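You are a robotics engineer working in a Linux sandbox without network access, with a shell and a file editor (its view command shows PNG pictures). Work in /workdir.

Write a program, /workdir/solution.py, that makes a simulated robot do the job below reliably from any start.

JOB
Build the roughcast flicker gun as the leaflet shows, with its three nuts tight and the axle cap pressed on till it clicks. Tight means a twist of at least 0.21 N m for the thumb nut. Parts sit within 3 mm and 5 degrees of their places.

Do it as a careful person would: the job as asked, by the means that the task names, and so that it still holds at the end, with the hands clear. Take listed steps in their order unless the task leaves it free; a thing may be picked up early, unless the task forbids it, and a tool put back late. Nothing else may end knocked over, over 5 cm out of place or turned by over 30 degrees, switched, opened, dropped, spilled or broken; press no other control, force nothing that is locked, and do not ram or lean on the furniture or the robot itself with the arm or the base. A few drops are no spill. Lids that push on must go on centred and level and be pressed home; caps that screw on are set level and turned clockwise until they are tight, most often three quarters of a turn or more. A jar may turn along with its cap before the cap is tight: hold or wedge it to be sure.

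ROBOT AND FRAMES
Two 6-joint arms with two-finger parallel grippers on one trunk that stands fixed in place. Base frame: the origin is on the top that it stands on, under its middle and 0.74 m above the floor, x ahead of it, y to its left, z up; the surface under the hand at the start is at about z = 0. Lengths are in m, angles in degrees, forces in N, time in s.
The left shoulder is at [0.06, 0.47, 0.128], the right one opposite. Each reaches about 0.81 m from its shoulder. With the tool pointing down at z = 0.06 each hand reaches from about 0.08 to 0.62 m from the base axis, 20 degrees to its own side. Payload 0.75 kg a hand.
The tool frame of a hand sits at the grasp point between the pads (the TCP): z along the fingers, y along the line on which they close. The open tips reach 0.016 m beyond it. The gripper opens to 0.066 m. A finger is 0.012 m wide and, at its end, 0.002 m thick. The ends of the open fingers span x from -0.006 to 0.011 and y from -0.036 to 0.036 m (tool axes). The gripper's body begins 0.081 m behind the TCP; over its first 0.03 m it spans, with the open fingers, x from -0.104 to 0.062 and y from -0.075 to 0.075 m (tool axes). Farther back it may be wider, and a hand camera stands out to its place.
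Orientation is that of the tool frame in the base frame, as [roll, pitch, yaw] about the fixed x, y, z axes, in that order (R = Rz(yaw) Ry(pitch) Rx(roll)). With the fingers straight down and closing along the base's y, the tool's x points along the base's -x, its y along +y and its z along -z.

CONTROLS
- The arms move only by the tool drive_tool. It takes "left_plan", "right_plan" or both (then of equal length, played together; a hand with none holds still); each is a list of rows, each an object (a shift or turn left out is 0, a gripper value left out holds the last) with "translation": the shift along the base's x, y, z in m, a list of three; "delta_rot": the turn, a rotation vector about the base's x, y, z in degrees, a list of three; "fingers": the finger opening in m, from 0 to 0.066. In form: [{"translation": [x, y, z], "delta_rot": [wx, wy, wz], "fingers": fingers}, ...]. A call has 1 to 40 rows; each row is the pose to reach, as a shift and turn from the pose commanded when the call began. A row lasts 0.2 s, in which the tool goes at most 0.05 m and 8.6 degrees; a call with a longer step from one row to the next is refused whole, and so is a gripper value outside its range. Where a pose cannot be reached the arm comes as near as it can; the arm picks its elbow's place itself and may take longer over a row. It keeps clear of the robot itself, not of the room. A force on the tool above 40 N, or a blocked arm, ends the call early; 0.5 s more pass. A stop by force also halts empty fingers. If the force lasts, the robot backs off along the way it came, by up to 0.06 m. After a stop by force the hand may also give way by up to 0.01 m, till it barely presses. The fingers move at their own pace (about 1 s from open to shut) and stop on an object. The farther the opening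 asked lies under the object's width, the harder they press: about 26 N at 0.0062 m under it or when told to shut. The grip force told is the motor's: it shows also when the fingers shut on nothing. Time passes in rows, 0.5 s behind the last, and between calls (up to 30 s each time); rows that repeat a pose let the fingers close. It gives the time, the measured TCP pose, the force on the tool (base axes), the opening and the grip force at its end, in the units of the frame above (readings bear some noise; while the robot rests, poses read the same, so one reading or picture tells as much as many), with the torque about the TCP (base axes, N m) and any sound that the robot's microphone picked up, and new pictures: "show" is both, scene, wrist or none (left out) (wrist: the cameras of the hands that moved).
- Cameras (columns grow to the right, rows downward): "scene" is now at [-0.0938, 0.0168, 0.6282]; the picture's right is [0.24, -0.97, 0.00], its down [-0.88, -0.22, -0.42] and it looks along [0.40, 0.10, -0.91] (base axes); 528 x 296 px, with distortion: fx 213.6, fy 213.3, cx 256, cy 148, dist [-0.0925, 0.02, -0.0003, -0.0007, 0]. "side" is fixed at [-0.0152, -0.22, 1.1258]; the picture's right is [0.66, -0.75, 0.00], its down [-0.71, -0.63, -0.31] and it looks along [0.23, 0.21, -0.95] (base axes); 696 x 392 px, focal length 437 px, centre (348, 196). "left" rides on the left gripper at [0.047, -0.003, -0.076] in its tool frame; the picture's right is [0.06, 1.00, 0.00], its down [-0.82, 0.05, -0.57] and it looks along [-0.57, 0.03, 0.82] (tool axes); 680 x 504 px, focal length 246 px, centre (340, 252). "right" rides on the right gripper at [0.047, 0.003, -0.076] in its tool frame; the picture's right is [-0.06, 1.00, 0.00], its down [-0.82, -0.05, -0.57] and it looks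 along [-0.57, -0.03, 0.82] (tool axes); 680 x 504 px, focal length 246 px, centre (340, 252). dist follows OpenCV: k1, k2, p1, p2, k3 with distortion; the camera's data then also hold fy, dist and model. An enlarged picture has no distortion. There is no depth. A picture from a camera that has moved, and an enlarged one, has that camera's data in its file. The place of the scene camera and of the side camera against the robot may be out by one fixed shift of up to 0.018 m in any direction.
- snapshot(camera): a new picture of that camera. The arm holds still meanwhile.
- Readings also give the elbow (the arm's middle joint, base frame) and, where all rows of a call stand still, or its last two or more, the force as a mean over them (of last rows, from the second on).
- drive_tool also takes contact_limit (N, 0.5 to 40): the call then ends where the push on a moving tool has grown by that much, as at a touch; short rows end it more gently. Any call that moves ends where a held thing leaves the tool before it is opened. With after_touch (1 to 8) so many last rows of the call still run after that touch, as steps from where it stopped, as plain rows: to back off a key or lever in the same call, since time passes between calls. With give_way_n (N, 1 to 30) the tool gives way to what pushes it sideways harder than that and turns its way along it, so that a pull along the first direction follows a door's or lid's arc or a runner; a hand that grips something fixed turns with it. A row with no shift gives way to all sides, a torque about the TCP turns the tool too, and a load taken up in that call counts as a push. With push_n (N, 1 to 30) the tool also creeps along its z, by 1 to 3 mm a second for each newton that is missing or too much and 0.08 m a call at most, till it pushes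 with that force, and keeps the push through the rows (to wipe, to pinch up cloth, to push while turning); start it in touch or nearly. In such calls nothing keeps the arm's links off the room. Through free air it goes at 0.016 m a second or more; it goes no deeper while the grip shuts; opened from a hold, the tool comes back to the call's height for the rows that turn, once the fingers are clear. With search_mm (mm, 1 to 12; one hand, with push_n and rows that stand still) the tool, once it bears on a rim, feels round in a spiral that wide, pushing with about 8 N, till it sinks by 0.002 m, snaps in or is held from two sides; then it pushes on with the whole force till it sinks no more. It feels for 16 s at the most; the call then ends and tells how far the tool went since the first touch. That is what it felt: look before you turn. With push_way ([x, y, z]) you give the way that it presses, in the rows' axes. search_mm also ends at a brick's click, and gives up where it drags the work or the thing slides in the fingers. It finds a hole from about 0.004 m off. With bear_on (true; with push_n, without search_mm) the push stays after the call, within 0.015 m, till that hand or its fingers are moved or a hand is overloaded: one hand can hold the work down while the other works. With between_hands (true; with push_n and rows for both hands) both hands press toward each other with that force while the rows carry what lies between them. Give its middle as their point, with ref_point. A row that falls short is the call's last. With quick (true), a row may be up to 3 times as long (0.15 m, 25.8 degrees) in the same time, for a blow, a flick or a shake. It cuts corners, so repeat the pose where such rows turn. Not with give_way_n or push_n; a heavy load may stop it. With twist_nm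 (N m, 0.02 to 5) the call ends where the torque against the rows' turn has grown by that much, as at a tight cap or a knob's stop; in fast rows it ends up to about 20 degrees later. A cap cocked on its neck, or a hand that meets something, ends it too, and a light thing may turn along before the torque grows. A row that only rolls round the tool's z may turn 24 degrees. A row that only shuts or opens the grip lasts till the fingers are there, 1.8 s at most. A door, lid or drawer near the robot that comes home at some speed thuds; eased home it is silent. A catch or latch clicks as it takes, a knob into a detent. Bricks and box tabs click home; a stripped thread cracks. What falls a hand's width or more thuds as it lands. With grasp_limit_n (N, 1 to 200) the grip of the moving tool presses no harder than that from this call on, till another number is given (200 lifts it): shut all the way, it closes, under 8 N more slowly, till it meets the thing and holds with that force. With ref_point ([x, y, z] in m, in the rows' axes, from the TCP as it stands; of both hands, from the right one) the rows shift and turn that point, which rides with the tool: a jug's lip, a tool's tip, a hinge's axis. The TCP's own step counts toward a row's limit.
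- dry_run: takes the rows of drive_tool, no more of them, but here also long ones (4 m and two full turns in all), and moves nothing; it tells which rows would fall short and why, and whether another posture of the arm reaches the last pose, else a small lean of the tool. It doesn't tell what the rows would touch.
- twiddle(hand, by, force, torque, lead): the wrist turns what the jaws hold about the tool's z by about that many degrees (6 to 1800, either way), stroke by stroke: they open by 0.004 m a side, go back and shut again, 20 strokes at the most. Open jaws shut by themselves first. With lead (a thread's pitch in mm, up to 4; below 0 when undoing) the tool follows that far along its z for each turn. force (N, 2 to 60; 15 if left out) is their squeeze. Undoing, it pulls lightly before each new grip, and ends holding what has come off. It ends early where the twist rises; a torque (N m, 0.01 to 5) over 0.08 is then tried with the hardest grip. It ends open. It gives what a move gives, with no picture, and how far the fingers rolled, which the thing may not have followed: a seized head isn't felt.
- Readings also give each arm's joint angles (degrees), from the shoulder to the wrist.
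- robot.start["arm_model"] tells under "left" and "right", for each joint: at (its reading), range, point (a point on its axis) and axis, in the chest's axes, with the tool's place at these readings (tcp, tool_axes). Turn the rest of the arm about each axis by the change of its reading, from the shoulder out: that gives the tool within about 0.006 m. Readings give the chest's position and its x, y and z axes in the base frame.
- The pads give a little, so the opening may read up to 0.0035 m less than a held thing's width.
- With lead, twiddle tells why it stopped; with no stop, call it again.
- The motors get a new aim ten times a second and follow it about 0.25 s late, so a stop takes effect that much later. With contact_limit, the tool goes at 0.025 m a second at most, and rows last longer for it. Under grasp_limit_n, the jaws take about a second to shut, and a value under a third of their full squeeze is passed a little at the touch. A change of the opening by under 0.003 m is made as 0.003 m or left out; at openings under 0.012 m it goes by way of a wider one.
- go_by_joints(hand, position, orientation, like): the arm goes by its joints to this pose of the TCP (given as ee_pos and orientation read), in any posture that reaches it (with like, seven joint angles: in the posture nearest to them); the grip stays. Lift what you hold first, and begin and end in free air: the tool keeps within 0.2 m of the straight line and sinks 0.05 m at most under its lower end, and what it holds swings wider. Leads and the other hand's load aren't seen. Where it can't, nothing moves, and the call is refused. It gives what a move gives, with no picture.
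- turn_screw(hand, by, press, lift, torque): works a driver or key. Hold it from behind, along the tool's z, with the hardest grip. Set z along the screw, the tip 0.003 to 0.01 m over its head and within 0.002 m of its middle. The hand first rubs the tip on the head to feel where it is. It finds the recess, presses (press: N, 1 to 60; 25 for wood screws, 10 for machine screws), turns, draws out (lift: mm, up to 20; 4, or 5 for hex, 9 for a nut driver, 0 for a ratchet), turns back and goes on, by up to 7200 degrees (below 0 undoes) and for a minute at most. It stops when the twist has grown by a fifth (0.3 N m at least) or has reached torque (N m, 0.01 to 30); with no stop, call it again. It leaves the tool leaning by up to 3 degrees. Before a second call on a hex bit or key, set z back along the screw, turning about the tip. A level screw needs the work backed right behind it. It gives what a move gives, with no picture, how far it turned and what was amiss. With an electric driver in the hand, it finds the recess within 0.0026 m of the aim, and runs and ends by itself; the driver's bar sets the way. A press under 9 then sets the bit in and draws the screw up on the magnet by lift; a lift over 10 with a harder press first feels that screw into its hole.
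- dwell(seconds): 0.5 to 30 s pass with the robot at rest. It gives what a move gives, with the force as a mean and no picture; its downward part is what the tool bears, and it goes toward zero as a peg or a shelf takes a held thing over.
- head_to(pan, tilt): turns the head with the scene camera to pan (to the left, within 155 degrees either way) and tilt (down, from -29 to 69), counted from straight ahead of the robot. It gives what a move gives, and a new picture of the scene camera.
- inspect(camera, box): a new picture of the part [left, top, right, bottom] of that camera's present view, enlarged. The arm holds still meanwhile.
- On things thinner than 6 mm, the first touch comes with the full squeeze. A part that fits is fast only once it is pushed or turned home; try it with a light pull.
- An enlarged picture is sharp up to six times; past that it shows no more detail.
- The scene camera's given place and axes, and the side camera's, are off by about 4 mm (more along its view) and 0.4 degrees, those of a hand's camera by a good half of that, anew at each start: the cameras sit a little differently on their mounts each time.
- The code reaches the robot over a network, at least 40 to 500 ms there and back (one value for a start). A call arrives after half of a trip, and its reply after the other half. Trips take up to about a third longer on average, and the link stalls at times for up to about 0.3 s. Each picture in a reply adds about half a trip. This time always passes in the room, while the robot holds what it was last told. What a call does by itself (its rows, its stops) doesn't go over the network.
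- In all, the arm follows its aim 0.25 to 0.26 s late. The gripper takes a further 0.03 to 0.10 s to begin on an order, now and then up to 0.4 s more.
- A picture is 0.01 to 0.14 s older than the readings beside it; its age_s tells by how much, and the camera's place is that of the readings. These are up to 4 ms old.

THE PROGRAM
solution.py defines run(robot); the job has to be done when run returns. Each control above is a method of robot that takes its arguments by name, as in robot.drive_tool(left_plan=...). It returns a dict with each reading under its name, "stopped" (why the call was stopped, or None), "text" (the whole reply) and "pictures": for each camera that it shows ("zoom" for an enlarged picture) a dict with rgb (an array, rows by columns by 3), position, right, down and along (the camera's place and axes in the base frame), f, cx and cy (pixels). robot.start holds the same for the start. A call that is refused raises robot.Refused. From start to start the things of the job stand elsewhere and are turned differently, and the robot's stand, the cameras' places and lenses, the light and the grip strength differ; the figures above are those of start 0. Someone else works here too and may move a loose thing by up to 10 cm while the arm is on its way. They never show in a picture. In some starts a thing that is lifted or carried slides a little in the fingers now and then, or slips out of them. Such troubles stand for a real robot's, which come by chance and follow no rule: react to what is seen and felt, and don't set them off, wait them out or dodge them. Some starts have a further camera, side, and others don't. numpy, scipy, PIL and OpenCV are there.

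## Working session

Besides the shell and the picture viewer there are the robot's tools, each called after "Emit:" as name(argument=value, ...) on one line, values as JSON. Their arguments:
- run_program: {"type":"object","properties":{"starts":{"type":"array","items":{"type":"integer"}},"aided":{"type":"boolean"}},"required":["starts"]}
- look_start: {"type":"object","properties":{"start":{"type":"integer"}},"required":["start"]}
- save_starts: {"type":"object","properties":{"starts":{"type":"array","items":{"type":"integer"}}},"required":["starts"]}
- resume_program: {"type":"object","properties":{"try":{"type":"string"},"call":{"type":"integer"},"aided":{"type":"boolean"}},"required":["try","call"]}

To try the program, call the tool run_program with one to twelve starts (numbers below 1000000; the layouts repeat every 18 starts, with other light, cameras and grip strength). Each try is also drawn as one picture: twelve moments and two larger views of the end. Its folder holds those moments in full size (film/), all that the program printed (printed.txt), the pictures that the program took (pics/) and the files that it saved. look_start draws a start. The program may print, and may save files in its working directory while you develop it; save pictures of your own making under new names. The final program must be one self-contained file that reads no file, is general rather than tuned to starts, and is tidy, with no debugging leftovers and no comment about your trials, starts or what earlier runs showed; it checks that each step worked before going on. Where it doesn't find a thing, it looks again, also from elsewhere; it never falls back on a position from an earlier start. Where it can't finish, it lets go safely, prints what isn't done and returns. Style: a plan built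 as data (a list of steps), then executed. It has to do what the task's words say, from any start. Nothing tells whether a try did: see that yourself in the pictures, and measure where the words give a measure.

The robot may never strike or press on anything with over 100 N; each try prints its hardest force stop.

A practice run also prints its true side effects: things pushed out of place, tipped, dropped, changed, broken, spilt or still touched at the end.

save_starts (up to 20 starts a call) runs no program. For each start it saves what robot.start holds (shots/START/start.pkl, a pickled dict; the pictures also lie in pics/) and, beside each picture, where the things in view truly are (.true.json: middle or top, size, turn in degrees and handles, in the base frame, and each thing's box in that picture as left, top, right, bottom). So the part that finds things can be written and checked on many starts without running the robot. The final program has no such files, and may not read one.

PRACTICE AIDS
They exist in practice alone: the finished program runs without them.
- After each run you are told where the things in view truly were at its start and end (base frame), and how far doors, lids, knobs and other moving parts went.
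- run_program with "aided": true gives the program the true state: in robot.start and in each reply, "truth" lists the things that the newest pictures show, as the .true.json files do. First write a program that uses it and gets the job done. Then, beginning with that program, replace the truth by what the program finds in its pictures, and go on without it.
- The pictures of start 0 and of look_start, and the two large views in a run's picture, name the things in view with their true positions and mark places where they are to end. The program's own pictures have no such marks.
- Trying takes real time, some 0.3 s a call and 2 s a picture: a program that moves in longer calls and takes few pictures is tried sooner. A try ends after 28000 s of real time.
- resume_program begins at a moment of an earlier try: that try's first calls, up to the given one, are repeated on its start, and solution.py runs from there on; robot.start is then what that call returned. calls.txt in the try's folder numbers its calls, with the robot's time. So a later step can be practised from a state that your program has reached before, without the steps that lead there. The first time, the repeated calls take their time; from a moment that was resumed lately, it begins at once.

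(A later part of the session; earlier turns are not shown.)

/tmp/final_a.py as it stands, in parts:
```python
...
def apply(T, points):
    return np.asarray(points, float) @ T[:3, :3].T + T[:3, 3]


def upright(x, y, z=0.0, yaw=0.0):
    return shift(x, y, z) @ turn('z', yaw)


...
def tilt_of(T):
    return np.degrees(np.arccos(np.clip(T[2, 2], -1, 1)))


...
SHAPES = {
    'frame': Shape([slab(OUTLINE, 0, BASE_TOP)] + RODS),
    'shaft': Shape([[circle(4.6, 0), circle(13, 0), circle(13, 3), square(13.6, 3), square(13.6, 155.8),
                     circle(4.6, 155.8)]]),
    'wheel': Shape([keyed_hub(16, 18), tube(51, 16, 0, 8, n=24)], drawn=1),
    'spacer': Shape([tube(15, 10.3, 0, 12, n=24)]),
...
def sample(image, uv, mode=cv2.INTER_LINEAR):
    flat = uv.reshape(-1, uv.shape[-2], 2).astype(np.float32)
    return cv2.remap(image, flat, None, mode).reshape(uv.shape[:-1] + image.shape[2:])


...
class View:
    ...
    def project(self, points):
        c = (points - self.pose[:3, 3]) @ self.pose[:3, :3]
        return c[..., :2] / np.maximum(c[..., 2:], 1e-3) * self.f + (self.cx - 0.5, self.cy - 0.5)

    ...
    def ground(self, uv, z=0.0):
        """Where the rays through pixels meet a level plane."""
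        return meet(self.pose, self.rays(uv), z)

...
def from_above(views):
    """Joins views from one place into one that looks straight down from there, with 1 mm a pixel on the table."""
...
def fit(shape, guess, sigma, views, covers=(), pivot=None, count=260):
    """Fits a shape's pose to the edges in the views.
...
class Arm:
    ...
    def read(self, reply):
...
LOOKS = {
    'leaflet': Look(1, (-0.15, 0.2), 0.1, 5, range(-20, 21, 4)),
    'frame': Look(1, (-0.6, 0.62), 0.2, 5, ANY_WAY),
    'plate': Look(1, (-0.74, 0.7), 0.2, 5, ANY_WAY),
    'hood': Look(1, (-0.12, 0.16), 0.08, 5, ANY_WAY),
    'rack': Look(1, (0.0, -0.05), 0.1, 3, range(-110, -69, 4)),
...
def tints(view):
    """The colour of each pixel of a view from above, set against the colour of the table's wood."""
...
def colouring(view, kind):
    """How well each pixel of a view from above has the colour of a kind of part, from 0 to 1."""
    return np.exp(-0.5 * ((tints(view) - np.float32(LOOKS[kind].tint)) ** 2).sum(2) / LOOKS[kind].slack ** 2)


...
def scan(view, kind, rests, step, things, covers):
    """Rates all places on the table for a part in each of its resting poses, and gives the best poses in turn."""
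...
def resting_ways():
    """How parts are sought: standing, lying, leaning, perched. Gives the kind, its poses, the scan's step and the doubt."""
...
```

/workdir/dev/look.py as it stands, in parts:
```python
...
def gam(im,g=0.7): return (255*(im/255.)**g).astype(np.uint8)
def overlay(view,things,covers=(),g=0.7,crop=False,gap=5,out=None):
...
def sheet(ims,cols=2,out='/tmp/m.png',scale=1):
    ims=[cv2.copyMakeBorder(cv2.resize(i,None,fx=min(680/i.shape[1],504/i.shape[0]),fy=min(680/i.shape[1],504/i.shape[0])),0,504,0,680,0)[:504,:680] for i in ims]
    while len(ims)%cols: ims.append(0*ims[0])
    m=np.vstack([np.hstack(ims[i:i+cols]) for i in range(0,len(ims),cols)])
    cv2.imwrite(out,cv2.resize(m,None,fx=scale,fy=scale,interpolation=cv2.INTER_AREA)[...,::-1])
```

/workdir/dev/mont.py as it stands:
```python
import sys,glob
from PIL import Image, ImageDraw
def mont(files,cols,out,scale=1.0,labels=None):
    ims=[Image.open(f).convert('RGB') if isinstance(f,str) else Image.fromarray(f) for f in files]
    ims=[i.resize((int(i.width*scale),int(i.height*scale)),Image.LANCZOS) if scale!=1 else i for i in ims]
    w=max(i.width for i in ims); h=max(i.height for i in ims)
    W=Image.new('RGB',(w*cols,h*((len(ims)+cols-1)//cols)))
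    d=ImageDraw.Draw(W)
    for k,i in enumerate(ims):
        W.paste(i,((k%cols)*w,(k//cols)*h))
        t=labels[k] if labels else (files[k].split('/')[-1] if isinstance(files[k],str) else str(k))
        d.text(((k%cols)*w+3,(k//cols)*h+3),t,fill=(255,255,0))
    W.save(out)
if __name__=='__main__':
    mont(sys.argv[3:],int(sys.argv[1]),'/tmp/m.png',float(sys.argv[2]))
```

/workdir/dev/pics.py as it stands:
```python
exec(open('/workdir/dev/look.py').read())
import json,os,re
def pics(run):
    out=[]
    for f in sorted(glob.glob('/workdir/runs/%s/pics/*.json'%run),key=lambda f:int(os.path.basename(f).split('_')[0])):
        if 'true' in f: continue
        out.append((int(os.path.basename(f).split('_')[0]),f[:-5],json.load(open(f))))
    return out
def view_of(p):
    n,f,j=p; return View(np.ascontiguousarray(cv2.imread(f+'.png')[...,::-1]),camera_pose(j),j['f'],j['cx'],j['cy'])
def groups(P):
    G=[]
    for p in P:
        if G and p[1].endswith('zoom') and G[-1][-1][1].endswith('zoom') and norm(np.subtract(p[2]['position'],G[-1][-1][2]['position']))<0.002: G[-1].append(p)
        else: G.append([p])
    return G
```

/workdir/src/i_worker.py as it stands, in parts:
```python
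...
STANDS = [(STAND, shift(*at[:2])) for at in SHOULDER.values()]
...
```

```bash
cd /workdir; cat src/j_job.py src/b_parts.py
```

```text
# ---------------------------------------------------------------- the job

TIGHT, SNUG, ATTEMPTS = 0.32, 0.26, 10
NUT_OPENING, NUT_GATE = 52, GATE * (0.4, 1, 1, 0.4, 1, 1)


class Job(Worker):
    """The actions that the steps of the plan name."""

    def __init__(self, robot):
        super().__init__(robot)
        self.whim = 0.0

    @property
    def clicked(self):
        return 'snap' in self.rig.heard or 'click' in self.rig.heard

    def do(self, step):
        upset = False
        for attempt in range(ATTEMPTS):
            try:
                self.whim = attempt
                if upset and self.bench.all('fitted'):
                    self.free_hands()
                    self.look_around()
                return getattr(self, step.action)(step)
            except (Trouble, ValueError) as trouble:
                print('%s: %s' % (step.name, trouble))
                TRACE('TROUBLE', step.name, trouble)
                upset = not isinstance(trouble, Moved)
                if isinstance(trouble, Lost):
                    self.forget_held()
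        raise Trouble('it failed %d times' % ATTEMPTS)

    def forget_held(self):
        for arm in list(self.held):
            self.forget(self.held[arm][0], self.part(arm))
            del self.held[arm]

    def get_ready(self, step):
        view = self.rig.prepare()
        self.bench.walls = find_walls(view)
        survey(view, self.bench.things, STANDS)
        if not self.bench.all('fitted'):
            raise Trouble('the frame is not to be seen')

    def find(self, step):
        """Makes sure that a loose part of a kind is known: the head looks again, and then the hands do."""
        if not self.bench.all('loose', step.kind):
            self.look_around()
        if not self.bench.all('loose', step.kind):
            self.search(step.kind)

    def stage(self, step):
        """Moves a part aside now if the gun would be in the way of taking it when its turn comes."""
        turn_of = next(k for k, s in enumerate(PLAN) if s.kind == step.kind and s.action == 'mount')
        later = self.bench.ahead([s for s in PLAN[:turn_of] if s.action == 'mount'])
        for thing in self.bench.all('loose', step.kind):
            hold = later.choose(thing, later.seat(PLAN[turn_of]), PLAN[turn_of].top)
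            if not hold or hold.cost > 5:
                self.bring(thing, PLAN[turn_of], later, hold.cost if hold else np.inf)

    def bring(self, thing, step, later, limit):
        way = self.bench.detour(thing, step, later, limit, self.whim)
        TRACE('detour', thing.kind, limit, way and (way[0].arm.side, way[0].cost, way[1]))
        if way:
            self.take(way[0])
            self.put_down(way[0].arm, way[1])
        return bool(way)

    def pick(self, step):
        """Takes a part for a step; one that no single hold brings to its seat is first put somewhere handier."""
        def best_hold():
            seat = self.bench.seat(step)
            holds = [self.bench.choose(t, seat, step.top, self.whim) for t in self.bench.all('loose', step.kind)]
            return min(filter(None, holds), key=lambda hold: hold.cost, default=None)

        self.find(step)
        hold = best_hold()
        for _ in range(3):
            thing, cost = (hold.thing, hold.cost) if hold else (self.bench.all('loose', step.kind)[0], np.inf)
            if cost < 5 + self.whim or not self.bring(thing, step, self.bench, cost):
                break
            hold = best_hold()
        if not hold:
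            self.forget(thing, thing.pose)
            self.search(step.kind)
            raise Moved('there is no way to take it')
        TRACE('==', step.name, hold.arm.side, hold.cost, hold.thing.pose, hold.grip, hold.spin, hold.drop)
        self.take(hold)
        return hold

    def find_guide(self, arm, step, hover, shunned):
        """Looks at the held part, and at the tip that it is to go over from a place where nothing hides that."""
        thing, place = self.held[arm]
        if step.guide is None:
            self.travel(arm, hover)
            self.inspect_held(arm)
            return True
        if step.guide == 'shaft':
            guide = self.bench.all('fitted', 'shaft')[0]
            spot, doubt = (0, 0, SHAFT_TOP - BASE_TOP), (1.5, 1.5, 0.5, 0.3, 0.3, 4)
        elif step.guide == 'frame':
            guide, spot, doubt = self.bench.frame, (*step.at, step.mouths[0]), (2, 2, 0.5, 0.1, 0.1, 1)
        else:
            guide = Thing(step.guide, self.bench.frame.pose @ shift(*step.at))
            spot, doubt = (0, 0, step.top), (1.5, 1.5, 0.5, 0.01, 0.01, 0.01)
        ring = apply(guide.pose, np.r_[circle(10, 0, n=8), circle(10, -12, n=8)] + spot)
        space, load, options = self.bench.space(arm), self.load(arm), []
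        for radius, angle in itertools.product((0, 20, 35, 50, 70, 100), range(0, 360, 30)):
            tool = shift(*polar(radius, angle)) @ hover
            cost = strain(arm, [tool]) + radius / 25 + 5 * sum(norm((tool - other)[:3, 3]) < 30 for other in shunned)
            if cost < np.inf:
                seen = arm.glance(arm.flaws.solve(tool)).clear(ring, arm.jaws(tool) + [(thing.shape, tool @ place)], 25)
                options.append((cost - 12 * seen.mean(), tool))
        tool = next((T for _, T in sorted(options, key=lambda o: o[0]) if space.gap(arm.flaws.solve(T), load) > 10), hover)
        self.travel(arm, tool)
        shunned.append(tool)
        wide = arm.look()
        self.inspect_held(arm, wide)
        found = self.sight(arm, guide, doubt, spot, wide)
        if found.likely and guide.kind == 'shaft':
            self.bench.shift_gun(shift(*apply(guide.pose, spot)), shift(*apply(found.pose, spot)))
            guide.pose = found.pose
        elif found.likely:
            self.bench.shift_gun(guide.pose @ shift(*spot), found.pose @ shift(*spot))
        return found.likely

    def enter(self, arm, mouth, wiggle, free):
        """Lowers the held part through a mouth. Where it meets the rim it wiggles and tries again.

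        A free part is sent deeper each time; one that is on its guide already is stirred round instead.
        """
        def at(z, aside=(0, 0), roll=0):
            return arm.flaws.solve(self.carry(arm, shift(*aside, z) @ mouth)) + (0, 0, 0, 0, 0, wiggle * roll)

        for depth in (7, 9.5, 12) if free else (7, 7, 7):
            ways = [[at(1), at(-3), at(1 - depth)], [at(-depth, roll=s) for s in (1, -1, 1, -1, 0)]]
            for radius in () if free else (3, 4, 5):
                ways.append([at(-6, polar(radius, 45 * k), (-1) ** k) for k in range(9)] + [at(-7)])
            arm.play([at(13) - GATE] * free + [at(13), at(9), at(5)], free=free)
            TRACE('above', untwist(inv(mouth) @ self.part(arm)))
            for way in ways:
                arm.play(way, free=False)
                TRACE('peck', untwist(inv(mouth) @ self.part(arm)), arm.force)
                if (self.part(arm) - mouth)[2, 3] < -3.5 - (not free):
                    return True
            arm.play([at(4), at(14)], free=False)
        return False

    def lower(self, arm, seat, drop, mouth):
        """Lets the held part down its guide to a height over its seat; tells whether it is safely on."""
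        for _ in range(2):
            reply = arm.move(self.carry(arm, shift(z=drop - 1) @ seat), 5, free=False, contact_limit=12)
            TRACE('down', untwist(inv(seat) @ self.part(arm)), arm.force, reply['stopped'])
            miss = (self.part(arm) - seat)[:3, 3]
            if miss[2] < drop + 4 or not reply['stopped']:
                break
        return miss[2] < max(drop + 6, mouth - seat[2, 3] - 12) and norm(miss[:2]) < 4.5

    def thread(self, step, hold):
        """Brings the held part over its guide and down it. Gives the seat."""
        arm, shunned = hold.arm, []
        for _ in range(5):
            self.locate_gun(arm)
            hover = self.carry(arm, shift(z=step.top + HOVER - step.seat) @ self.bench.seat(step, hold.spin))
            if not self.find_guide(arm, step, hover, shunned):
                continue
            seat = self.bench.seat(step, hold.spin)
            arm.move(self.carry(arm, shift(z=step.top + 12 - step.seat) @ seat), 15)
            mouths = raised(seat, np.subtract(step.mouths, step.seat))
            if all(self.enter(arm, mouth, step.wiggle, k == 0) for k, mouth in enumerate(mouths)):
                seat = upright(*seat[:3, 3], yaw_of(self.bench.frame.pose) + hold.spin)
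                if self.lower(arm, seat, hold.drop, step.mouths[-1]):
                    return seat
            arm.move(self.carry(arm, shift(z=step.top + HOVER - step.seat) @ seat), 10, free=False)
        raise Trouble('it does not go on')

    def mount(self, step):
        hold = self.pick(step)
        arm, self.rig.heard = hold.arm, ''
        try:
            seat, placed = self.thread(step, hold), True
        except Lost:
            seat, placed = self.bench.seat(step, hold.spin), False
        if placed and step.kind == 'cap':
            self.push(arm, self.carry(arm, seat), 33)
        self.release(arm, seat, 'fitted')
        self.rise(arm)
        self.check_seat(step, arm, hold, placed)

    def check_seat(self, step, arm, hold, placed):
        """Sees that a part is on its seat. One that was placed there and cannot be made out must not turn up elsewhere."""
        thing = hold.thing
        seat, hanging = thing.pose, raised(thing.pose, np.arange(12, step.top - step.seat, 10))
        found = self.sight(arm, thing, (1, 1, 2, 0.5, 0.5, GRIPS[step.kind].play), rivals=hanging)
        miss = (found.pose - seat)[:3, 3]
        TRACE('seated', step.name, apart(step.kind, seat, found.pose), found.merit)
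        if found.likely and norm(miss) < 6:
            if found.sure and step.kind in ('shaft', 'nut', 'cap'):
                thing.pose = found.pose
        elif found.sure and miss[2] > 6:
            thing.pose, thing.state = found.pose, 'loose'
            raise Trouble('the %s hangs above its seat' % step.kind)
        else:
            self.forget(thing, hold.pose)
            self.look_around()
            if not placed or sum(t.kind == step.kind for t in self.bench.things) == LOOKS[step.kind].count:
                raise Trouble('the %s is not on its seat' % step.kind)
            self.bench.things.append(thing)

    def push(self, arm, tool, depth):
        """Pushes the cap down from a pose of the tool, harder and harder, till it clicks."""
        for z in range(4, depth, 4):
            last = self.clicked
            reply = arm.play([arm.flaws.solve(shift(z=-z) @ tool)], 3, free=False)
            TRACE('press', z, untwist(inv(tool) @ arm.tool), arm.force, self.rig.heard)
            if last or reply['stopped']:
                break
        arm.move(tool, 8, free=False)

    def over(self, point, height):
        """The arm that stands most upright over a point of the gun, and its tool's pose that far above the point."""
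        options = []
        for arm in self.arms:
            heading = np.degrees(np.arctan2(*(point - SHOULDER[arm.side])[1::-1]))
            tool = arm.leant(shift(*point) @ pointing(heading) @ shift(z=-height), height)
            options.append((180 - tilt_of(tool) + strain(arm, [tool]) + abs(arm.tool - tool)[:3, 3].max() / 200, arm, tool))
        return min(options, key=lambda o: o[0])[1:]

    def press(self, step):
        """Presses the cap with the shut fingertips, unless it has clicked already."""
        if self.clicked:
            return
        cap = self.bench.all('fitted', 'cap')[0]
        arm, tool = self.over(apply(cap.pose, (0, 0, cap.shape.high[2])), 16)
        tool = tool @ shift(x=-3)
        self.park(*(other for other in self.arms if other is not arm))
        self.travel(arm, arm.leant(shift(z=25) @ tool))
        arm.grip(0)
        arm.move(shift(z=4) @ tool, 6, rest=1)
        self.push(arm, tool, 45)
        self.rise(arm)
        if not self.clicked:
            raise Trouble('no click was heard')

    def straddle(self, arm, nut, roll):
        """Sets the open fingers round a nut on its rod, the wrist's axis through it and as upright as the reach allows."""
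        arm.play([arm.goal], fingers=NUT_OPENING, rest=1, free=False)
        arm.play([arm.goal - NUT_GATE], free=False)
        arm.regain()
        arm.roll(roll - NUT_GATE[5] - arm.goal[5])
        found = self.sight(arm, nut, (1.5, 1.5, 1.5, 0.2, 0.2, 7))
        if found.likely:
            self.bench.shift_gun(shift(*nut.pose[:3, 3]), shift(*found.pose[:3, 3]))
            nut.pose = upright(*found.pose[:3, 3], yaw_of(found.pose))
        posture = np.r_[arm.flaws.solve(self.nut_grip(arm, nut))[:5], roll]
        for _ in range(3):
            arm.play([posture - NUT_GATE, posture], rest=1)
            TRACE('regrip', untwist(inv(arm.flaws.tool(posture)) @ arm.tool)[:3], 180 - tilt_of(arm.tool))
            if norm((arm.tool - arm.flaws.tool(posture))[:3, 3]) < 2.5:
                break

    @staticmethod
    def clasp(arm, squeeze):
        arm.grip(0, grasp_limit_n=squeeze)
        if abs(arm.width - GRIPS['nut'].width) > 4.5:
            raise Trouble('the fingers did not close on the nut')

    @staticmethod
    def nut_grip(arm, nut):
        middle = apply(nut.pose, (0, 0, 9))
        heading = np.degrees(np.arctan2(*(middle - SHOULDER[arm.side])[1::-1]))
        tool = arm.leant(shift(*middle) @ pointing(heading) @ shift(z=-9.5), 9.5)
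        return tool @ shift(z=(tilt_of(tool) - 180) / 5)

    def screw(self, step):
        """Runs a nut down with whole strokes of the wrist, then tightens it till it is found tight, or twice snug."""
        rod_top = apply(self.bench.frame.pose, (*step.at, ROD_TOP))
        nut = min(self.bench.all('fitted', 'nut'), key=lambda t: norm(t.pose[:3, 3] - rod_top))
        arm, idle, twists, last = self.over(rod_top, 0)[0], [], [0], np.inf
        self.park(*(other for other in self.arms if other is not arm))
        arm.grip(NUT_OPENING)
        self.travel(arm, arm.leant(shift(z=45) @ self.nut_grip(arm, nut)))
        arm.move(self.nut_grip(arm, nut), 10, free=False)
        try:
            for _ in range(16):
                self.straddle(arm, nut, -165)
                height, usual = nut.pose[2, 3] - step.seat, np.median(idle or [0.1])
                near, stalled, last = height < 1.8 * PITCH, last - height < 0.3 * PITCH, height
                self.clasp(arm, FIRM_GRIP if near else LIGHT_GRIP)
                if self.stroke(arm, nut, near, usual) and not stalled:
                    idle.append(arm.torque)
                elif near:
                    twists.append(self.tighten(arm, nut, usual))
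                    if twists[-1] > TIGHT or min(twists[-2:]) > SNUG:
                        print('%s: it bears %.2f N m' % (step.name, twists[-1]))
                        return
        finally:
            arm.grip(NUT_OPENING)
            self.rise(arm)
        raise Trouble('the nut does not get tight')

    @staticmethod
    def stroke(arm, nut, near, idle):
        """Turns the wrist to its end, bit by bit near the nut's seat; tells whether the nut ran freely."""
        for end in range(-110, 166, 55) if near else [165]:
            start = arm.q[5]
            reply = arm.roll(end - arm.goal[5], 8.5 if near else 23.5, twist_nm=0.16 if near else 0.35)
            nut.pose = nut.pose @ turn('z', start - arm.q[5])
            TRACE('stroke', arm.q[5], arm.torque, arm.width, arm.force, bool(reply['stopped']))
            if abs(arm.width - GRIPS['nut'].width) > 4.5:
                raise Trouble('the nut slid out of the fingers')
            if reply['stopped'] or arm.torque > idle + 0.16:
                return False
        return True

    def tighten(self, arm, nut, idle):
        """Turns by small steps with the hardest grip; gives the twist that the nut bore, beyond the idle one."""
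        self.straddle(arm, nut, -35)
        self.clasp(arm, FULL_GRIP)
        twists = []
        for _ in range(14):
            arm.roll(4)
            twists.append(arm.torque - idle)
            TRACE('tighten', '%.2f' % arm.torque)
            if min(twists[-2:]) > TIGHT and len(twists) > 1:
                return min(twists[-2:])
        return sorted(twists)[-3]

    def finish(self, step):
        self.park(*self.arms)

    def let_go(self):
        with contextlib.suppress(Trouble, ValueError):
            self.free_hands()
        for arm in list(self.held):
            with contextlib.suppress(Trouble, ValueError):
                arm.move(shift(z=-apply(arm.tool, self.load(arm))[:, 2].min()) @ arm.tool, 5, free=False, contact_limit=8)
                self.release(arm, self.part(arm), 'loose')
                self.rise(arm)


AXLE, ON_SHAFT, ON_ROD = (0, 0), ('shaft', AXLE_TOP, [SHAFT_TOP]), ('rod', ROD_TOP, [ROD_TOP])
PLAN = [
    Step('calibrate and look over the table', 'get_ready'),
    *(Step('find the ' + kind, 'find', kind) for kind in ('shaft', 'bar', 'handle', 'hood', 'crank')),
    Step('bring the crank within reach', 'stage', 'crank'),
    Step('square shaft', 'mount', 'shaft', AXLE, 4, 'frame', AXLE_TOP, [AXLE_TOP]),
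    Step('first wheel', 'mount', 'wheel', AXLE, 7, *ON_SHAFT),
    Step('first spacer', 'mount', 'spacer', AXLE, 25, *ON_SHAFT),
    Step('second wheel', 'mount', 'wheel', AXLE, 37, *ON_SHAFT),
    Step('second spacer', 'mount', 'spacer', AXLE, 55, *ON_SHAFT),
    Step('third wheel', 'mount', 'wheel', AXLE, 67, *ON_SHAFT),
    Step('third spacer', 'mount', 'spacer', AXLE, 85, *ON_SHAFT),
    Step('fourth wheel', 'mount', 'wheel', AXLE, 97, *ON_SHAFT),
    Step('handle', 'mount', 'handle', ROD_A, 4, 'frame', ROD_TOP, [ROD_TOP, THREAD_END]),
    Step('flicker bar', 'mount', 'bar', PIN_D, 4, 'frame', PIN_TOP + 20, [PIN_TOP]),
    Step('hood', 'mount', 'hood', AXLE, 4, None, AXLE_TOP, [ROD_TOP, THREAD_END], wiggle=1.2),
    Step('upper plate', 'mount', 'plate', AXLE, 117, None, AXLE_TOP, [SHAFT_TOP, ROD_TOP], wiggle=2),
    Step('set on the first nut', 'mount', 'nut', ROD_A, 129, *ON_ROD),
    Step('tighten the first nut', 'screw', 'nut', ROD_A, 121),
    Step('set on the second nut', 'mount', 'nut', ROD_B, 129, *ON_ROD),
    Step('tighten the second nut', 'screw', 'nut', ROD_B, 121),
    Step('set on the third nut', 'mount', 'nut', ROD_C, 129, *ON_ROD),
    Step('tighten the third nut', 'screw', 'nut', ROD_C, 121),
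    Step('crank', 'mount', 'crank', AXLE, 143, *ON_SHAFT),
    Step('axle cap', 'mount', 'cap', AXLE, 160, 'axle', AXLE_TOP, [AXLE_TOP]),
    Step('press the cap home', 'press'),
    Step('take the hands away', 'finish'),
]


def run(robot):
    job = Job(robot)
    for k, step in enumerate(PLAN):
        try:
            job.do(step)
        except Exception as trouble:
            job.let_go()
            print('Stopped at "%s": %s. Not done: %s.' % (step.name, trouble, ', '.join(s.name for s in PLAN[k:])))
            return
    print('The flicker gun is built.')
# ---------------------------------------------------------------- the kit and the hand

ROD_A, ROD_B, ROD_C, PIN_D = (-85.2, 75.0), (19.0, 71.1), (80.1, -73.6), (59.0, 12.1)
BASE_TOP, PIN_TOP, THREAD_END, ROD_TOP, SHAFT_TOP, AXLE_TOP = 4.0, 115.2, 117.0, 137.2, 160.0, 169.0
PITCH = 1.25
OUTLINE = np.concatenate([polar(r, np.arange(a, b + 1, 15)) + at for at, r, a, b in (
    (ROD_A, 19.9, 90, 195), ((0, 0), 76, 210, 255), (ROD_C, 13.8, 270, 360),
    ((81.8, 30), 12.1, 0, 60), (ROD_B, 13.8, 60, 90))])
HOOD_WALL = np.r_[polar(66.1, np.linspace(75, 270, 27)), [(40, -66.1), (80, -66.1)]]


def rod(at, radius, top, tip, taper, foot=BASE_TOP):
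    return lathe([(0, foot), (radius, foot), (radius, top - taper), (tip, top), (0, top)], at, 16)


def keyed_hub(radius, height):
    return [square(14.8, 0), circle(radius, 0), circle(radius, height), square(14.8, height)]


def taper(*sections):
    """A loft through rectangles (x0, x1, y0, y1, z), z rising."""
    rings = [level([(x0, y0), (x1, y0), (x1, y1), (x0, y1)], z) for x0, x1, y0, y1, z in sections]
    return [np.tile(rings[0].mean(0), (4, 1))] + rings + [np.tile(rings[-1].mean(0), (4, 1))]


RODS = [rod((0, 0), 4, AXLE_TOP, 2.55, 2.2), rod(PIN_D, 3, PIN_TOP, 1.58, 4.6)] + [
    rod(at, 4, ROD_TOP, 3.05, 1.8) for at in (ROD_A, ROD_B, ROD_C)]
SHAPES = {
    'frame': Shape([slab(OUTLINE, 0, BASE_TOP)] + RODS),
    'shaft': Shape([[circle(4.6, 0), circle(13, 0), circle(13, 3), square(13.6, 3), square(13.6, 155.8),
                     circle(4.6, 155.8)]]),
    'wheel': Shape([keyed_hub(16, 18), tube(51, 16, 0, 8, n=24)], drawn=1),
    'spacer': Shape([tube(15, 10.3, 0, 12, n=24)]),
    'handle': Shape([lathe([(4.55, 0), (12, 0), (14.7, 28), (15.6, 56.3), (14.7, 84.6), (12, 112.6), (4.55, 112.6)],
                           n=24)]),
    'bar': Shape([tube(6.8, 3.4, 0, 111, n=24)]),
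    'hood': Shape([strip(HOOD_WALL, 1.8, 0, 113)] + [tube(7.5, 4.7, 0, 113, at, 16) for at in (ROD_B, ROD_C)]),
    'plate': Shape([slab(OUTLINE, 0, 4), tube(18, 10.7, 4, 26, n=24)] + [
        lathe([(4.8, 0), (5.3, 0), (5.3, 4.01), (4.8, 4.02)], at, 16) for at in (ROD_A, ROD_B, ROD_C)]),
    'nut': Shape([lathe([(4.45, 0), (8, 0), (8, 4), (14, 4), (14, 14), (4.45, 14)], n=12)]),
    'rod': Shape([rod((0, 0), 4, ROD_TOP, 3.05, 1.8, 121)]),
    'axle': Shape([rod((0, 0), 4, AXLE_TOP, 2.55, 2.2, SHAFT_TOP)]),
    'crank': Shape([keyed_hub(15.05, 16), box(13, 73, -7.85, 7.85, 0, 7.4),
                    lathe([(0, 7.4), (6, 7.4), (6, 13.8), (10.9, 18.8), (10.9, 46), (9.4, 50), (0, 50)], (65.6, 0), 20)]),
    'cap': Shape([lathe([(0, 12), (4, 12), (4, 0), (10, 0), (10, 13), (6, 15), (0, 16)], n=24)]),
    'rack': Shape([box(-27.5, 27.5, -100, 100, 0, 14)] + [lathe([(0, 14), (3, 14), (3, 44), (0, 44)], (0, y), 8)
                                                       for y in (-65, 0, 65)], drawn=1),
    'leaflet': Shape([taper((0, 8, -212, 212, 0), (149, 157, -212, 212, 257))], gap=8),
    'post': Shape([lathe([(0, 0), (52, 0), (52, 62), (34, 70), (34, 110), (0, 120)], n=16),
                   taper((-24, 24, -24, 24, 110), (-150, -100, -24, 24, 500))], gap=8),
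}

FINGER = (-28, 33, 7, 28, -55), (-22.5, 19.5, 5.9, 23, -40), (-1.6, 8.1, 0, 2, 16)
FINGER_FOOT = -24, 24, -4, 30, -81, -55
FINGERS = (Shape([taper(*FINGER), box(*FINGER_FOOT)], drawn=1),
           Shape([taper(*[(x0, x1, -y1, -y0, z) for x0, x1, y0, y1, z in FINGER]),
                  box(*FINGER_FOOT[:2], -FINGER_FOOT[3], -FINGER_FOOT[2], *FINGER_FOOT[4:])], drawn=1))
PALM = Shape([box(-27, 27, -78, 78, -112, -79), box(24, 65, -15, 15, -98, -68), box(-35, 35, -39, 39, -215, -112),
              taper((-78, -24, -33, 33, -143), (-115, -24, -33, 33, -110), (-107, -82, -33, 33, -80))], gap=7)
THROAT = Shape([box(-18, 18, -18, 18, -72, -70)], gap=4)
LIMB = Shape([box(-38, 38, -38, 38, -30, 330)])
STAND = Shape([lathe([(0, 0), (112, 0), (112, 22), (75, 70), (75, 190), (0, 190)], n=12)])
```

```bash
cd /workdir; cat dev/look.py; cat dev/drop.py; cat /tmp/col.py; cat runs/043_start92/printed.txt; cat runs/043_start90/printed.txt; ls runs/043_start92
```

```text
# dev helpers: load sources, start-2 views, overlays
import sys,glob,pickle,time
sys.path.insert(0,'/workdir/dev')
for f in sorted(glob.glob('/workdir/src/*.py')): exec(compile(open(f).read(),f,'exec'))
from mont import mont
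np.set_printoptions(precision=2,suppress=True,linewidth=200)
def gam(im,g=0.7): return (255*(im/255.)**g).astype(np.uint8)
def overlay(view,things,covers=(),g=0.7,crop=False,gap=5,out=None):
    im=gam(view.rgb,g).copy(); allp=[]
    k=1
    for sh,T in things:
        P,D=view.contour(sh,T,list(covers)+[t for t in things if t[1] is not T],gap)
        if len(P): allp.append(view.project(apply(T,P)))
    if crop and allp:
        a=np.concatenate(allp); x0,y0=np.maximum(a.min(0)-25,0).astype(int); x1,y1=(a.max(0)+25).astype(int)
        im=im[y0:y1,x0:x1]; k=min(680/im.shape[1],504/im.shape[0]); im=cv2.resize(im,None,fx=k,fy=k,interpolation=cv2.INTER_CUBIC)
        allp=[(p-(x0,y0)+.5)*k-.5 for p in allp]
    cols=[(0,255,0),(255,0,255),(0,255,255),(255,255,0),(255,60,60)]
    for i,p in enumerate(allp):
        for u in p: cv2.circle(im,(int(u[0]*16),int(u[1]*16)),13,cols[i%5],-1,cv2.LINE_AA,4)
    return im
def old_views():
    V=pickle.load(open('/workdir/dev/views2.pkl','rb')); o={}
    for k,v in V.items():
        T=np.eye(4); T[:3,:3]=v['R']; T[:3,3]=v['t']*1000
        o[k]=View(v['rgb'],T,v['f'],v['cx'],v['cy']); o[k].src=v
    return o
def rect(v,T,half,res,grid=10,g=0.6):
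    n=int(2*half/res); a=(np.arange(n)+.5)*res-half
    P=apply(T,np.stack(list(np.meshgrid(a,-a))+[np.zeros((n,n))],-1))
    uv=v.project(P).astype(np.float32)
    im=gam(cv2.remap(v.rgb,uv[...,0],uv[...,1],cv2.INTER_CUBIC),g)
    if grid:
        gg=im.copy()
        for s in np.arange(-int(half/grid),int(half/grid)+1):
            i=int((s*grid+half)/res); col=(255,0,0) if s==0 else (0,255,0)
            cv2.line(gg,(i,0),(i,n),col); cv2.line(gg,(0,i),(n,i),col)
        im=cv2.addWeighted(im,0.7,gg,0.3,0)
    return im
def TRACE(*a): pass
def sight(run,n):
    d=pickle.load(open(glob.glob('/workdir/runs/%s*/sights/%03d.pkl'%(run,n))[0],'rb'))
    S=dict(SHAPES,tip=SHAPES['rod'],f0=FINGERS[0],f1=FINGERS[1],palm=PALM,limb=LIMB,stand=STAND)
    d['views']=[View(cv2.imdecode(b,1),*r) for b,*r in d['views']]; d['covers']=[(S[k],T) for k,T in d['covers']]; d['shape']=S[d['kind']]
    return d
def sheet(ims,cols=2,out='/tmp/m.png',scale=1):
    ims=[cv2.copyMakeBorder(cv2.resize(i,None,fx=min(680/i.shape[1],504/i.shape[0]),fy=min(680/i.shape[1],504/i.shape[0])),0,504,0,680,0)[:504,:680] for i in ims]
    while len(ims)%cols: ims.append(0*ims[0])
    m=np.vstack([np.hstack(ims[i:i+cols]) for i in range(0,len(ims),cols)])
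    cv2.imwrite(out,cv2.resize(m,None,fx=scale,fy=scale,interpolation=cv2.INTER_AREA)[...,::-1])
GROUPS=[('shaft','spacer','plate','cap'),('bar','wheel','nut','crank'),('handle','hood','nut','cap')]
def go(r):
    seed=int(abs(r.start['left_ee_pos'][0])*1e4+abs(r.start['right_ee_pos'][1])*1e4+r.start['pictures']['left']['rgb'].sum())
    rng=np.random.default_rng(seed); todo=set(GROUPS[seed%3]); job=Job(r); call=job.rig.call
    def hooked(name,**kw):
        for arm,(thing,_) in job.held.items():
            rows=kw.get(arm.side+'_plan')
            if rows and len(rows)>=12 and thing.kind in todo and PLAN[DEV['k']].action=='mount' and np.linalg.norm(rows[-1]['translation'])>0.12:
                k=int(rng.integers(0,0.35*len(rows))); todo.remove(thing.kind)
                rows[k]['fingers']=(arm.width+12)/1000; rows[k+5]['fingers']=0.0
                TRACE('TROUBLE (test drop)',thing.kind,k,len(rows))
        return call(name,**kw)
    job.rig.call=hooked
    steps(job)
exec(open('/workdir/dev/look.py').read())
S=dict(SHAPES,f0=FINGERS[0],f1=FINGERS[1],palm=PALM,limb=LIMB,stand=STAND)
def load(path):
    d=pickle.load(open(path,'rb')); b,*r=d['view']; v=View(cv2.imdecode(b,1),*r)
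    things=[]
    for k,T,st in d['things']: t=Thing(k,T); t.state=st; things.append(t)
    return v,things,[(S[k],T) for k,T in d['covers']]
def col(v,t,others):
    look=LOOKS[t.kind]; P=apply(t.pose,t.shape.dots); P=P[v.clear(P,others)]
    if not len(P): return -1
    return np.exp(-0.5*((sample(tints(v),v.project(P)[None])[0]-look.tint)**2).sum(1)/look.slack**2).mean()
if __name__=='__main__':
  for path in sys.argv[1:]:
    v,things,covers=load(path); old=list(things); t0=time.time(); h=survey(v,things,covers)
    print(path[5:20],path[-14:-11],'%.0fs'%(time.time()-t0),' '.join('%s%s %.2f'%(t.kind[:3],'<%.0f %.0f %.0f t%.0f>'%(*apply(t.pose,t.shape.middle),tilt_of(t.pose)) if t.fallen else '',col(v,t,covers+[u.body for u in things if u is not t])) for t in things if t not in old),h)
tighten the first nut: it bears 0.38 N m
tighten the second nut: it bears 0.40 N m
set on the third nut: the right hand lost what it held
set on the third nut: no nut is to be seen
set on the third nut: no nut is to be seen
set on the third nut: no nut is to be seen
set on the third nut: no nut is to be seen
set on the third nut: no nut is to be seen
set on the third nut: no nut is to be seen
set on the third nut: no nut is to be seen
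set on the third nut: no nut is to be seen
set on the third nut: no nut is to be seen
Stopped at "set on the third nut": it failed 10 times. Not done: set on the third nut, tighten the third nut, crank, axle cap, press the cap home, take the hands away.
tighten the first nut: it bears 0.33 N m
tighten the second nut: it bears 0.34 N m
set on the third nut: the right hand lost what it held
set on the third nut: the nut has moved
set on the third nut: the right hand lost what it held
set on the third nut: the nut has moved
set on the third nut: the right hand lost what it held
set on the third nut: the right hand lost what it held
set on the third nut: no nut is to be seen
set on the third nut: no nut is to be seen
set on the third nut: no nut is to be seen
set on the third nut: no nut is to be seen
Stopped at "set on the third nut": it failed 10 times. Not done: set on the third nut, tighten the third nut, crank, axle cap, press the cap home, take the hands away.
calls.txt
film
film.png
pics
printed.txt
solution.py
```

```bash
cd /workdir; cat > /tmp/a1.py <<'E'
exec(open('/workdir/dev/pics.py').read())
for run in ('043_start92','043_start90'):
    P=pics(run); G=groups(P)
    big=[g for g in G if len(g)>=20]
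    print(run,[(g[0][0],len(g)) for g in big])
    g=[g for g in big if g[0][0] in (830,895)][0]
    v=from_above([view_of(p) for p in g[1:]])
    cv2.imwrite('/tmp/ov_%s.png'%run[-2:],gam(v.rgb)[...,::-1])
E
python3 /tmp/a1.py
```

```text
043_start92 [(830, 24), (925, 24), (1020, 24), (1114, 24), (1209, 24), (1302, 24), (1396, 24), (1489, 24), (1583, 24)]
043_start90 [(791, 34), (895, 34), (998, 34), (1101, 34)]
```

View /tmp/ov_92.png

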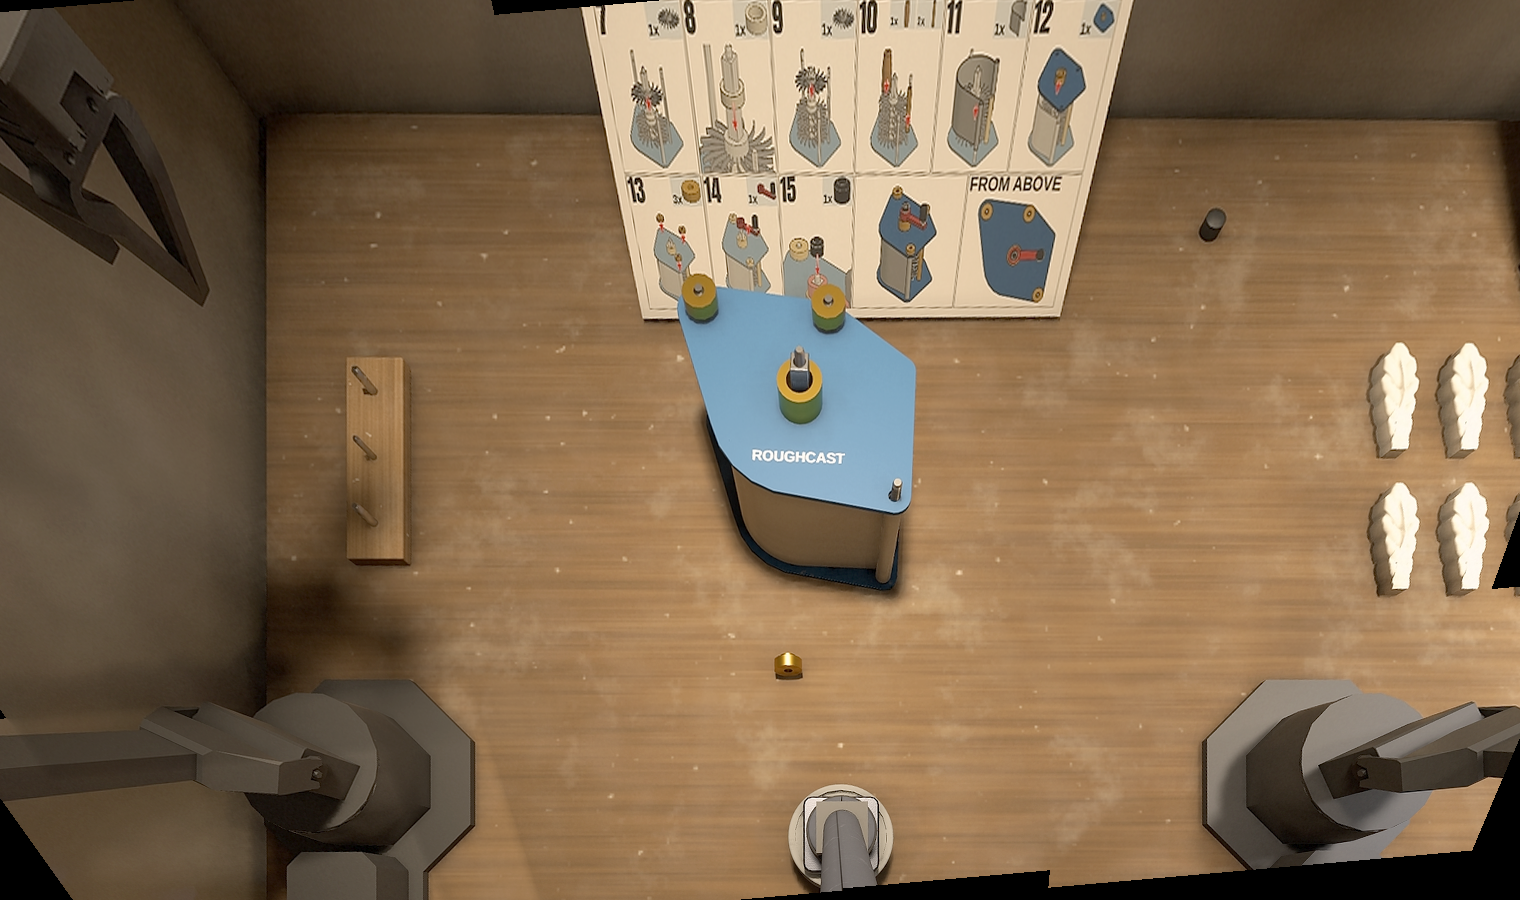

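View /tmp/ov_90.png

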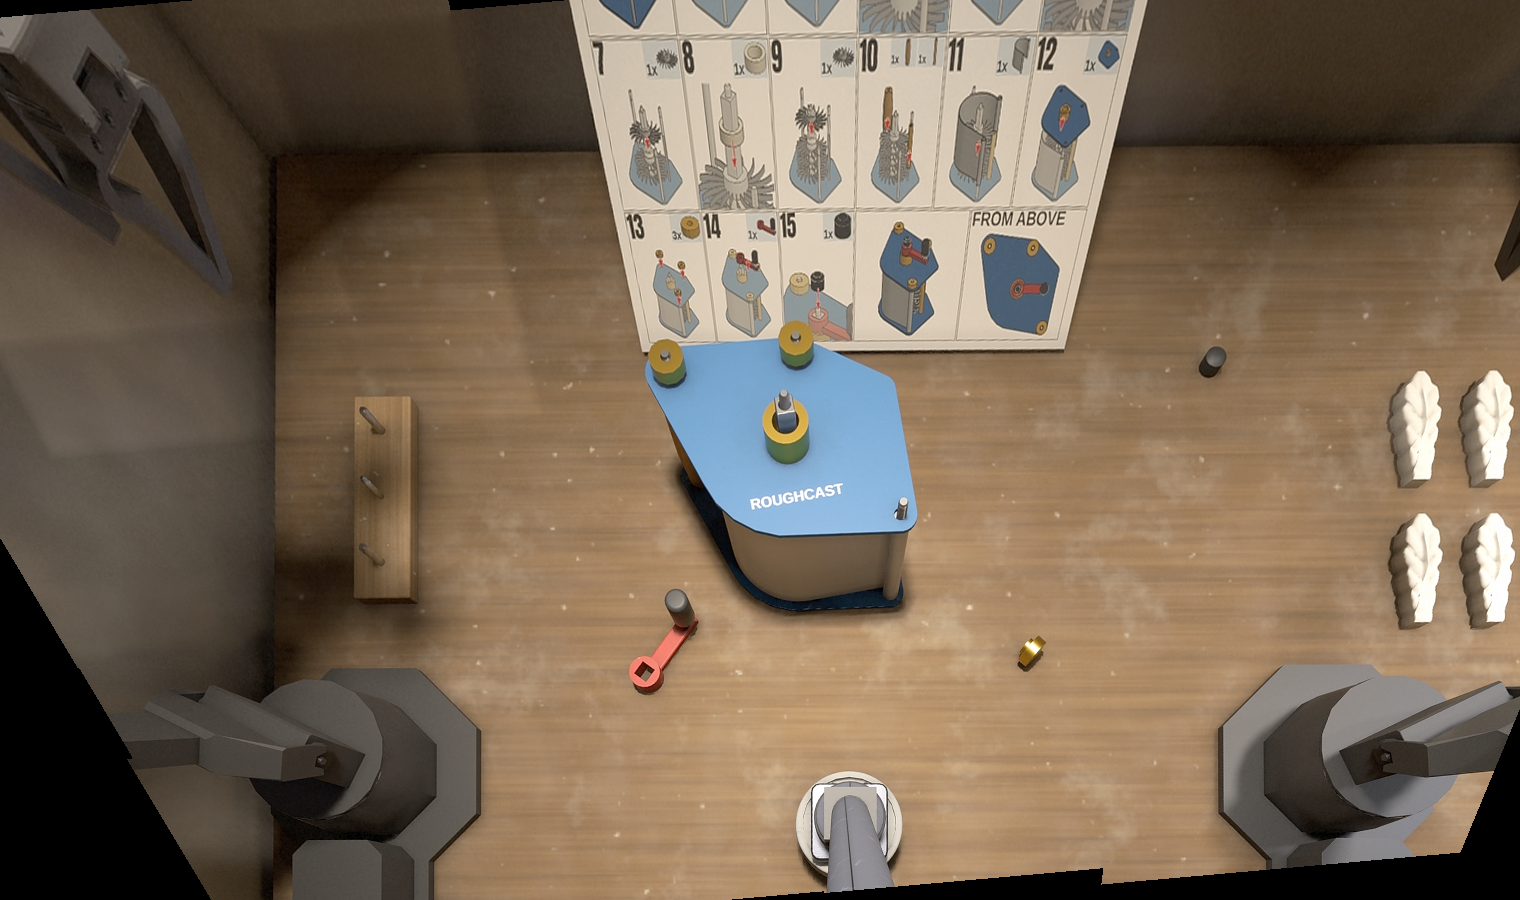

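```bash
cd /workdir; cat > /tmp/a2.py <<'E'
exec(open('/workdir/dev/pics.py').read())
ims=[]
for run,first,uv in (('043_start92',830,(788,665)),('043_start90',895,(1031,652))):
    P=pics(run); G=groups(P)
    g=[g for g in G if g[0][0]==first][0]
    v=from_above([view_of(p) for p in g[1:]])
    c=v.ground(np.array([uv],float),13)[0]
    print(run,c)
    res=[]
    for yaw in range(0,360,15):
        T=upright(c[0],c[1],0,yaw)@LOOKS['nut'].lying
        f=fit(SHAPES['nut'],T,(0.5,4,4,6,0.5,8),[v],[])
        dots=apply(f.pose,SHAPES['nut'].dots)
        col=sample(colouring(v,'nut'),v.project(dots)[None]).mean()
        res.append((f.merit,yaw,f.score,f.firm,col,f))
    res.sort(key=lambda r:-r[0])
    for r in res[:5]: print('  ',np.array(r[:5]),apply(r[5].pose,SHAPES['nut'].middle),tilt_of(r[5].pose))
    f=res[0][5]
    t=sample(tints(v),v.project(apply(f.pose,SHAPES['nut'].dots))[None])[0]
    print(np.percentile(t,[10,30,50,70,90],axis=0).T)
    ims+= [overlay(v,[(SHAPES['nut'],f.pose)],crop=True,gap=2)]
    rests=[r for k,r,s,d in resting_ways() if k=='nut']
    for rr,st in zip(rests,(2,3)):
        print([apply(T,SHAPES['nut'].middle).round() for T in itertools.islice(scan(v,'nut',rr,st,[],STANDS),8)])
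    raw=v.rgb[uv[1]-30:uv[1]+30,uv[0]-40:uv[0]+40]; ims.append(cv2.resize(gam(raw),None,fx=8,fy=8,interpolation=cv2.INTER_CUBIC))
sheet(ims)
E
python3 /tmp/a2.py
```

```text
043_start92 [169.13  50.57  13.  ]
   [  1.2  195.     0.63   0.57   0.42] [171.03  51.1   13.51] 92.42994377464532
   [  1.15 180.     0.62   0.53   0.41] [170.94  50.76  13.45] 90.10675502118535
   [  1.03 165.     0.57   0.46   0.43] [170.91  50.46  13.41] 87.47804074644787
   [  0.85 270.     0.48   0.37   0.62] [170.2   44.45  13.78] 89.5458566771941
   [  0.83 105.     0.43   0.41   0.58] [170.47  55.61  12.86] 93.4623931354718
[[-0.3   0.06  0.14  0.23  0.27]
 [-1.31 -1.13 -0.88 -0.71  0.25]]
[array([448.,  40.,   7.]), array([530.,  12.,   7.]), array([168.,  52.,   7.]), array([532., 136.,   7.]), array([636., 144.,   7.]), array([ 692., -200.,    7.]), array([ 712., -124.,    7.]), array([516.,  14.,   7.])]
[array([357., 126.,  14.]), array([390., 129.,  14.]), array([12., 42., 14.]), array([747., -48.,  14.]), array([ 9.,  9., 14.]), array([267., -48.,  14.]), array([312., 102.,  14.]), array([ 708., -102.,   14.])]
043_start90 [ 181.86 -187.43   13.  ]
   [  1.26 225.     0.64   0.62   0.64] [ 184.23 -186.27   13.74] 89.61085201073062
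   [  0.96 210.     0.5    0.46   0.62] [ 184.14 -186.36   13.56] 87.69859886271657
   [ 0.93 30.    0.47  0.46  0.63] [ 180.36 -190.46   13.01] 87.50779147581258
   [ 0.81 45.    0.51  0.3   0.63] [ 176.64 -186.94   14.53] 90.363911372489
   [  0.78 240.     0.42   0.36   0.58] [ 179.63 -182.27   12.26] 90.71056082013403
[[-0.23 -0.08  0.04  0.14  0.19]
 [-1.24 -0.75 -0.52 -0.26  0.08]]
[array([164., 194.,   7.]), array([494.,  44.,   7.]), array([474., 172.,   7.]), array([774.,  82.,   7.]), array([408.,  54.,   7.]), array([230., 158.,   7.]), array([ 466., -368.,    7.]), array([600., 144.,   7.])]
[array([300., 138.,  14.]), array([333., 156.,  14.]), array([27., 33., 14.]), array([  6., -54.,  14.]), array([249., -54.,  14.]), array([762., -30.,  14.]), array([24.,  0., 14.]), array([12., 33., 14.])]
```

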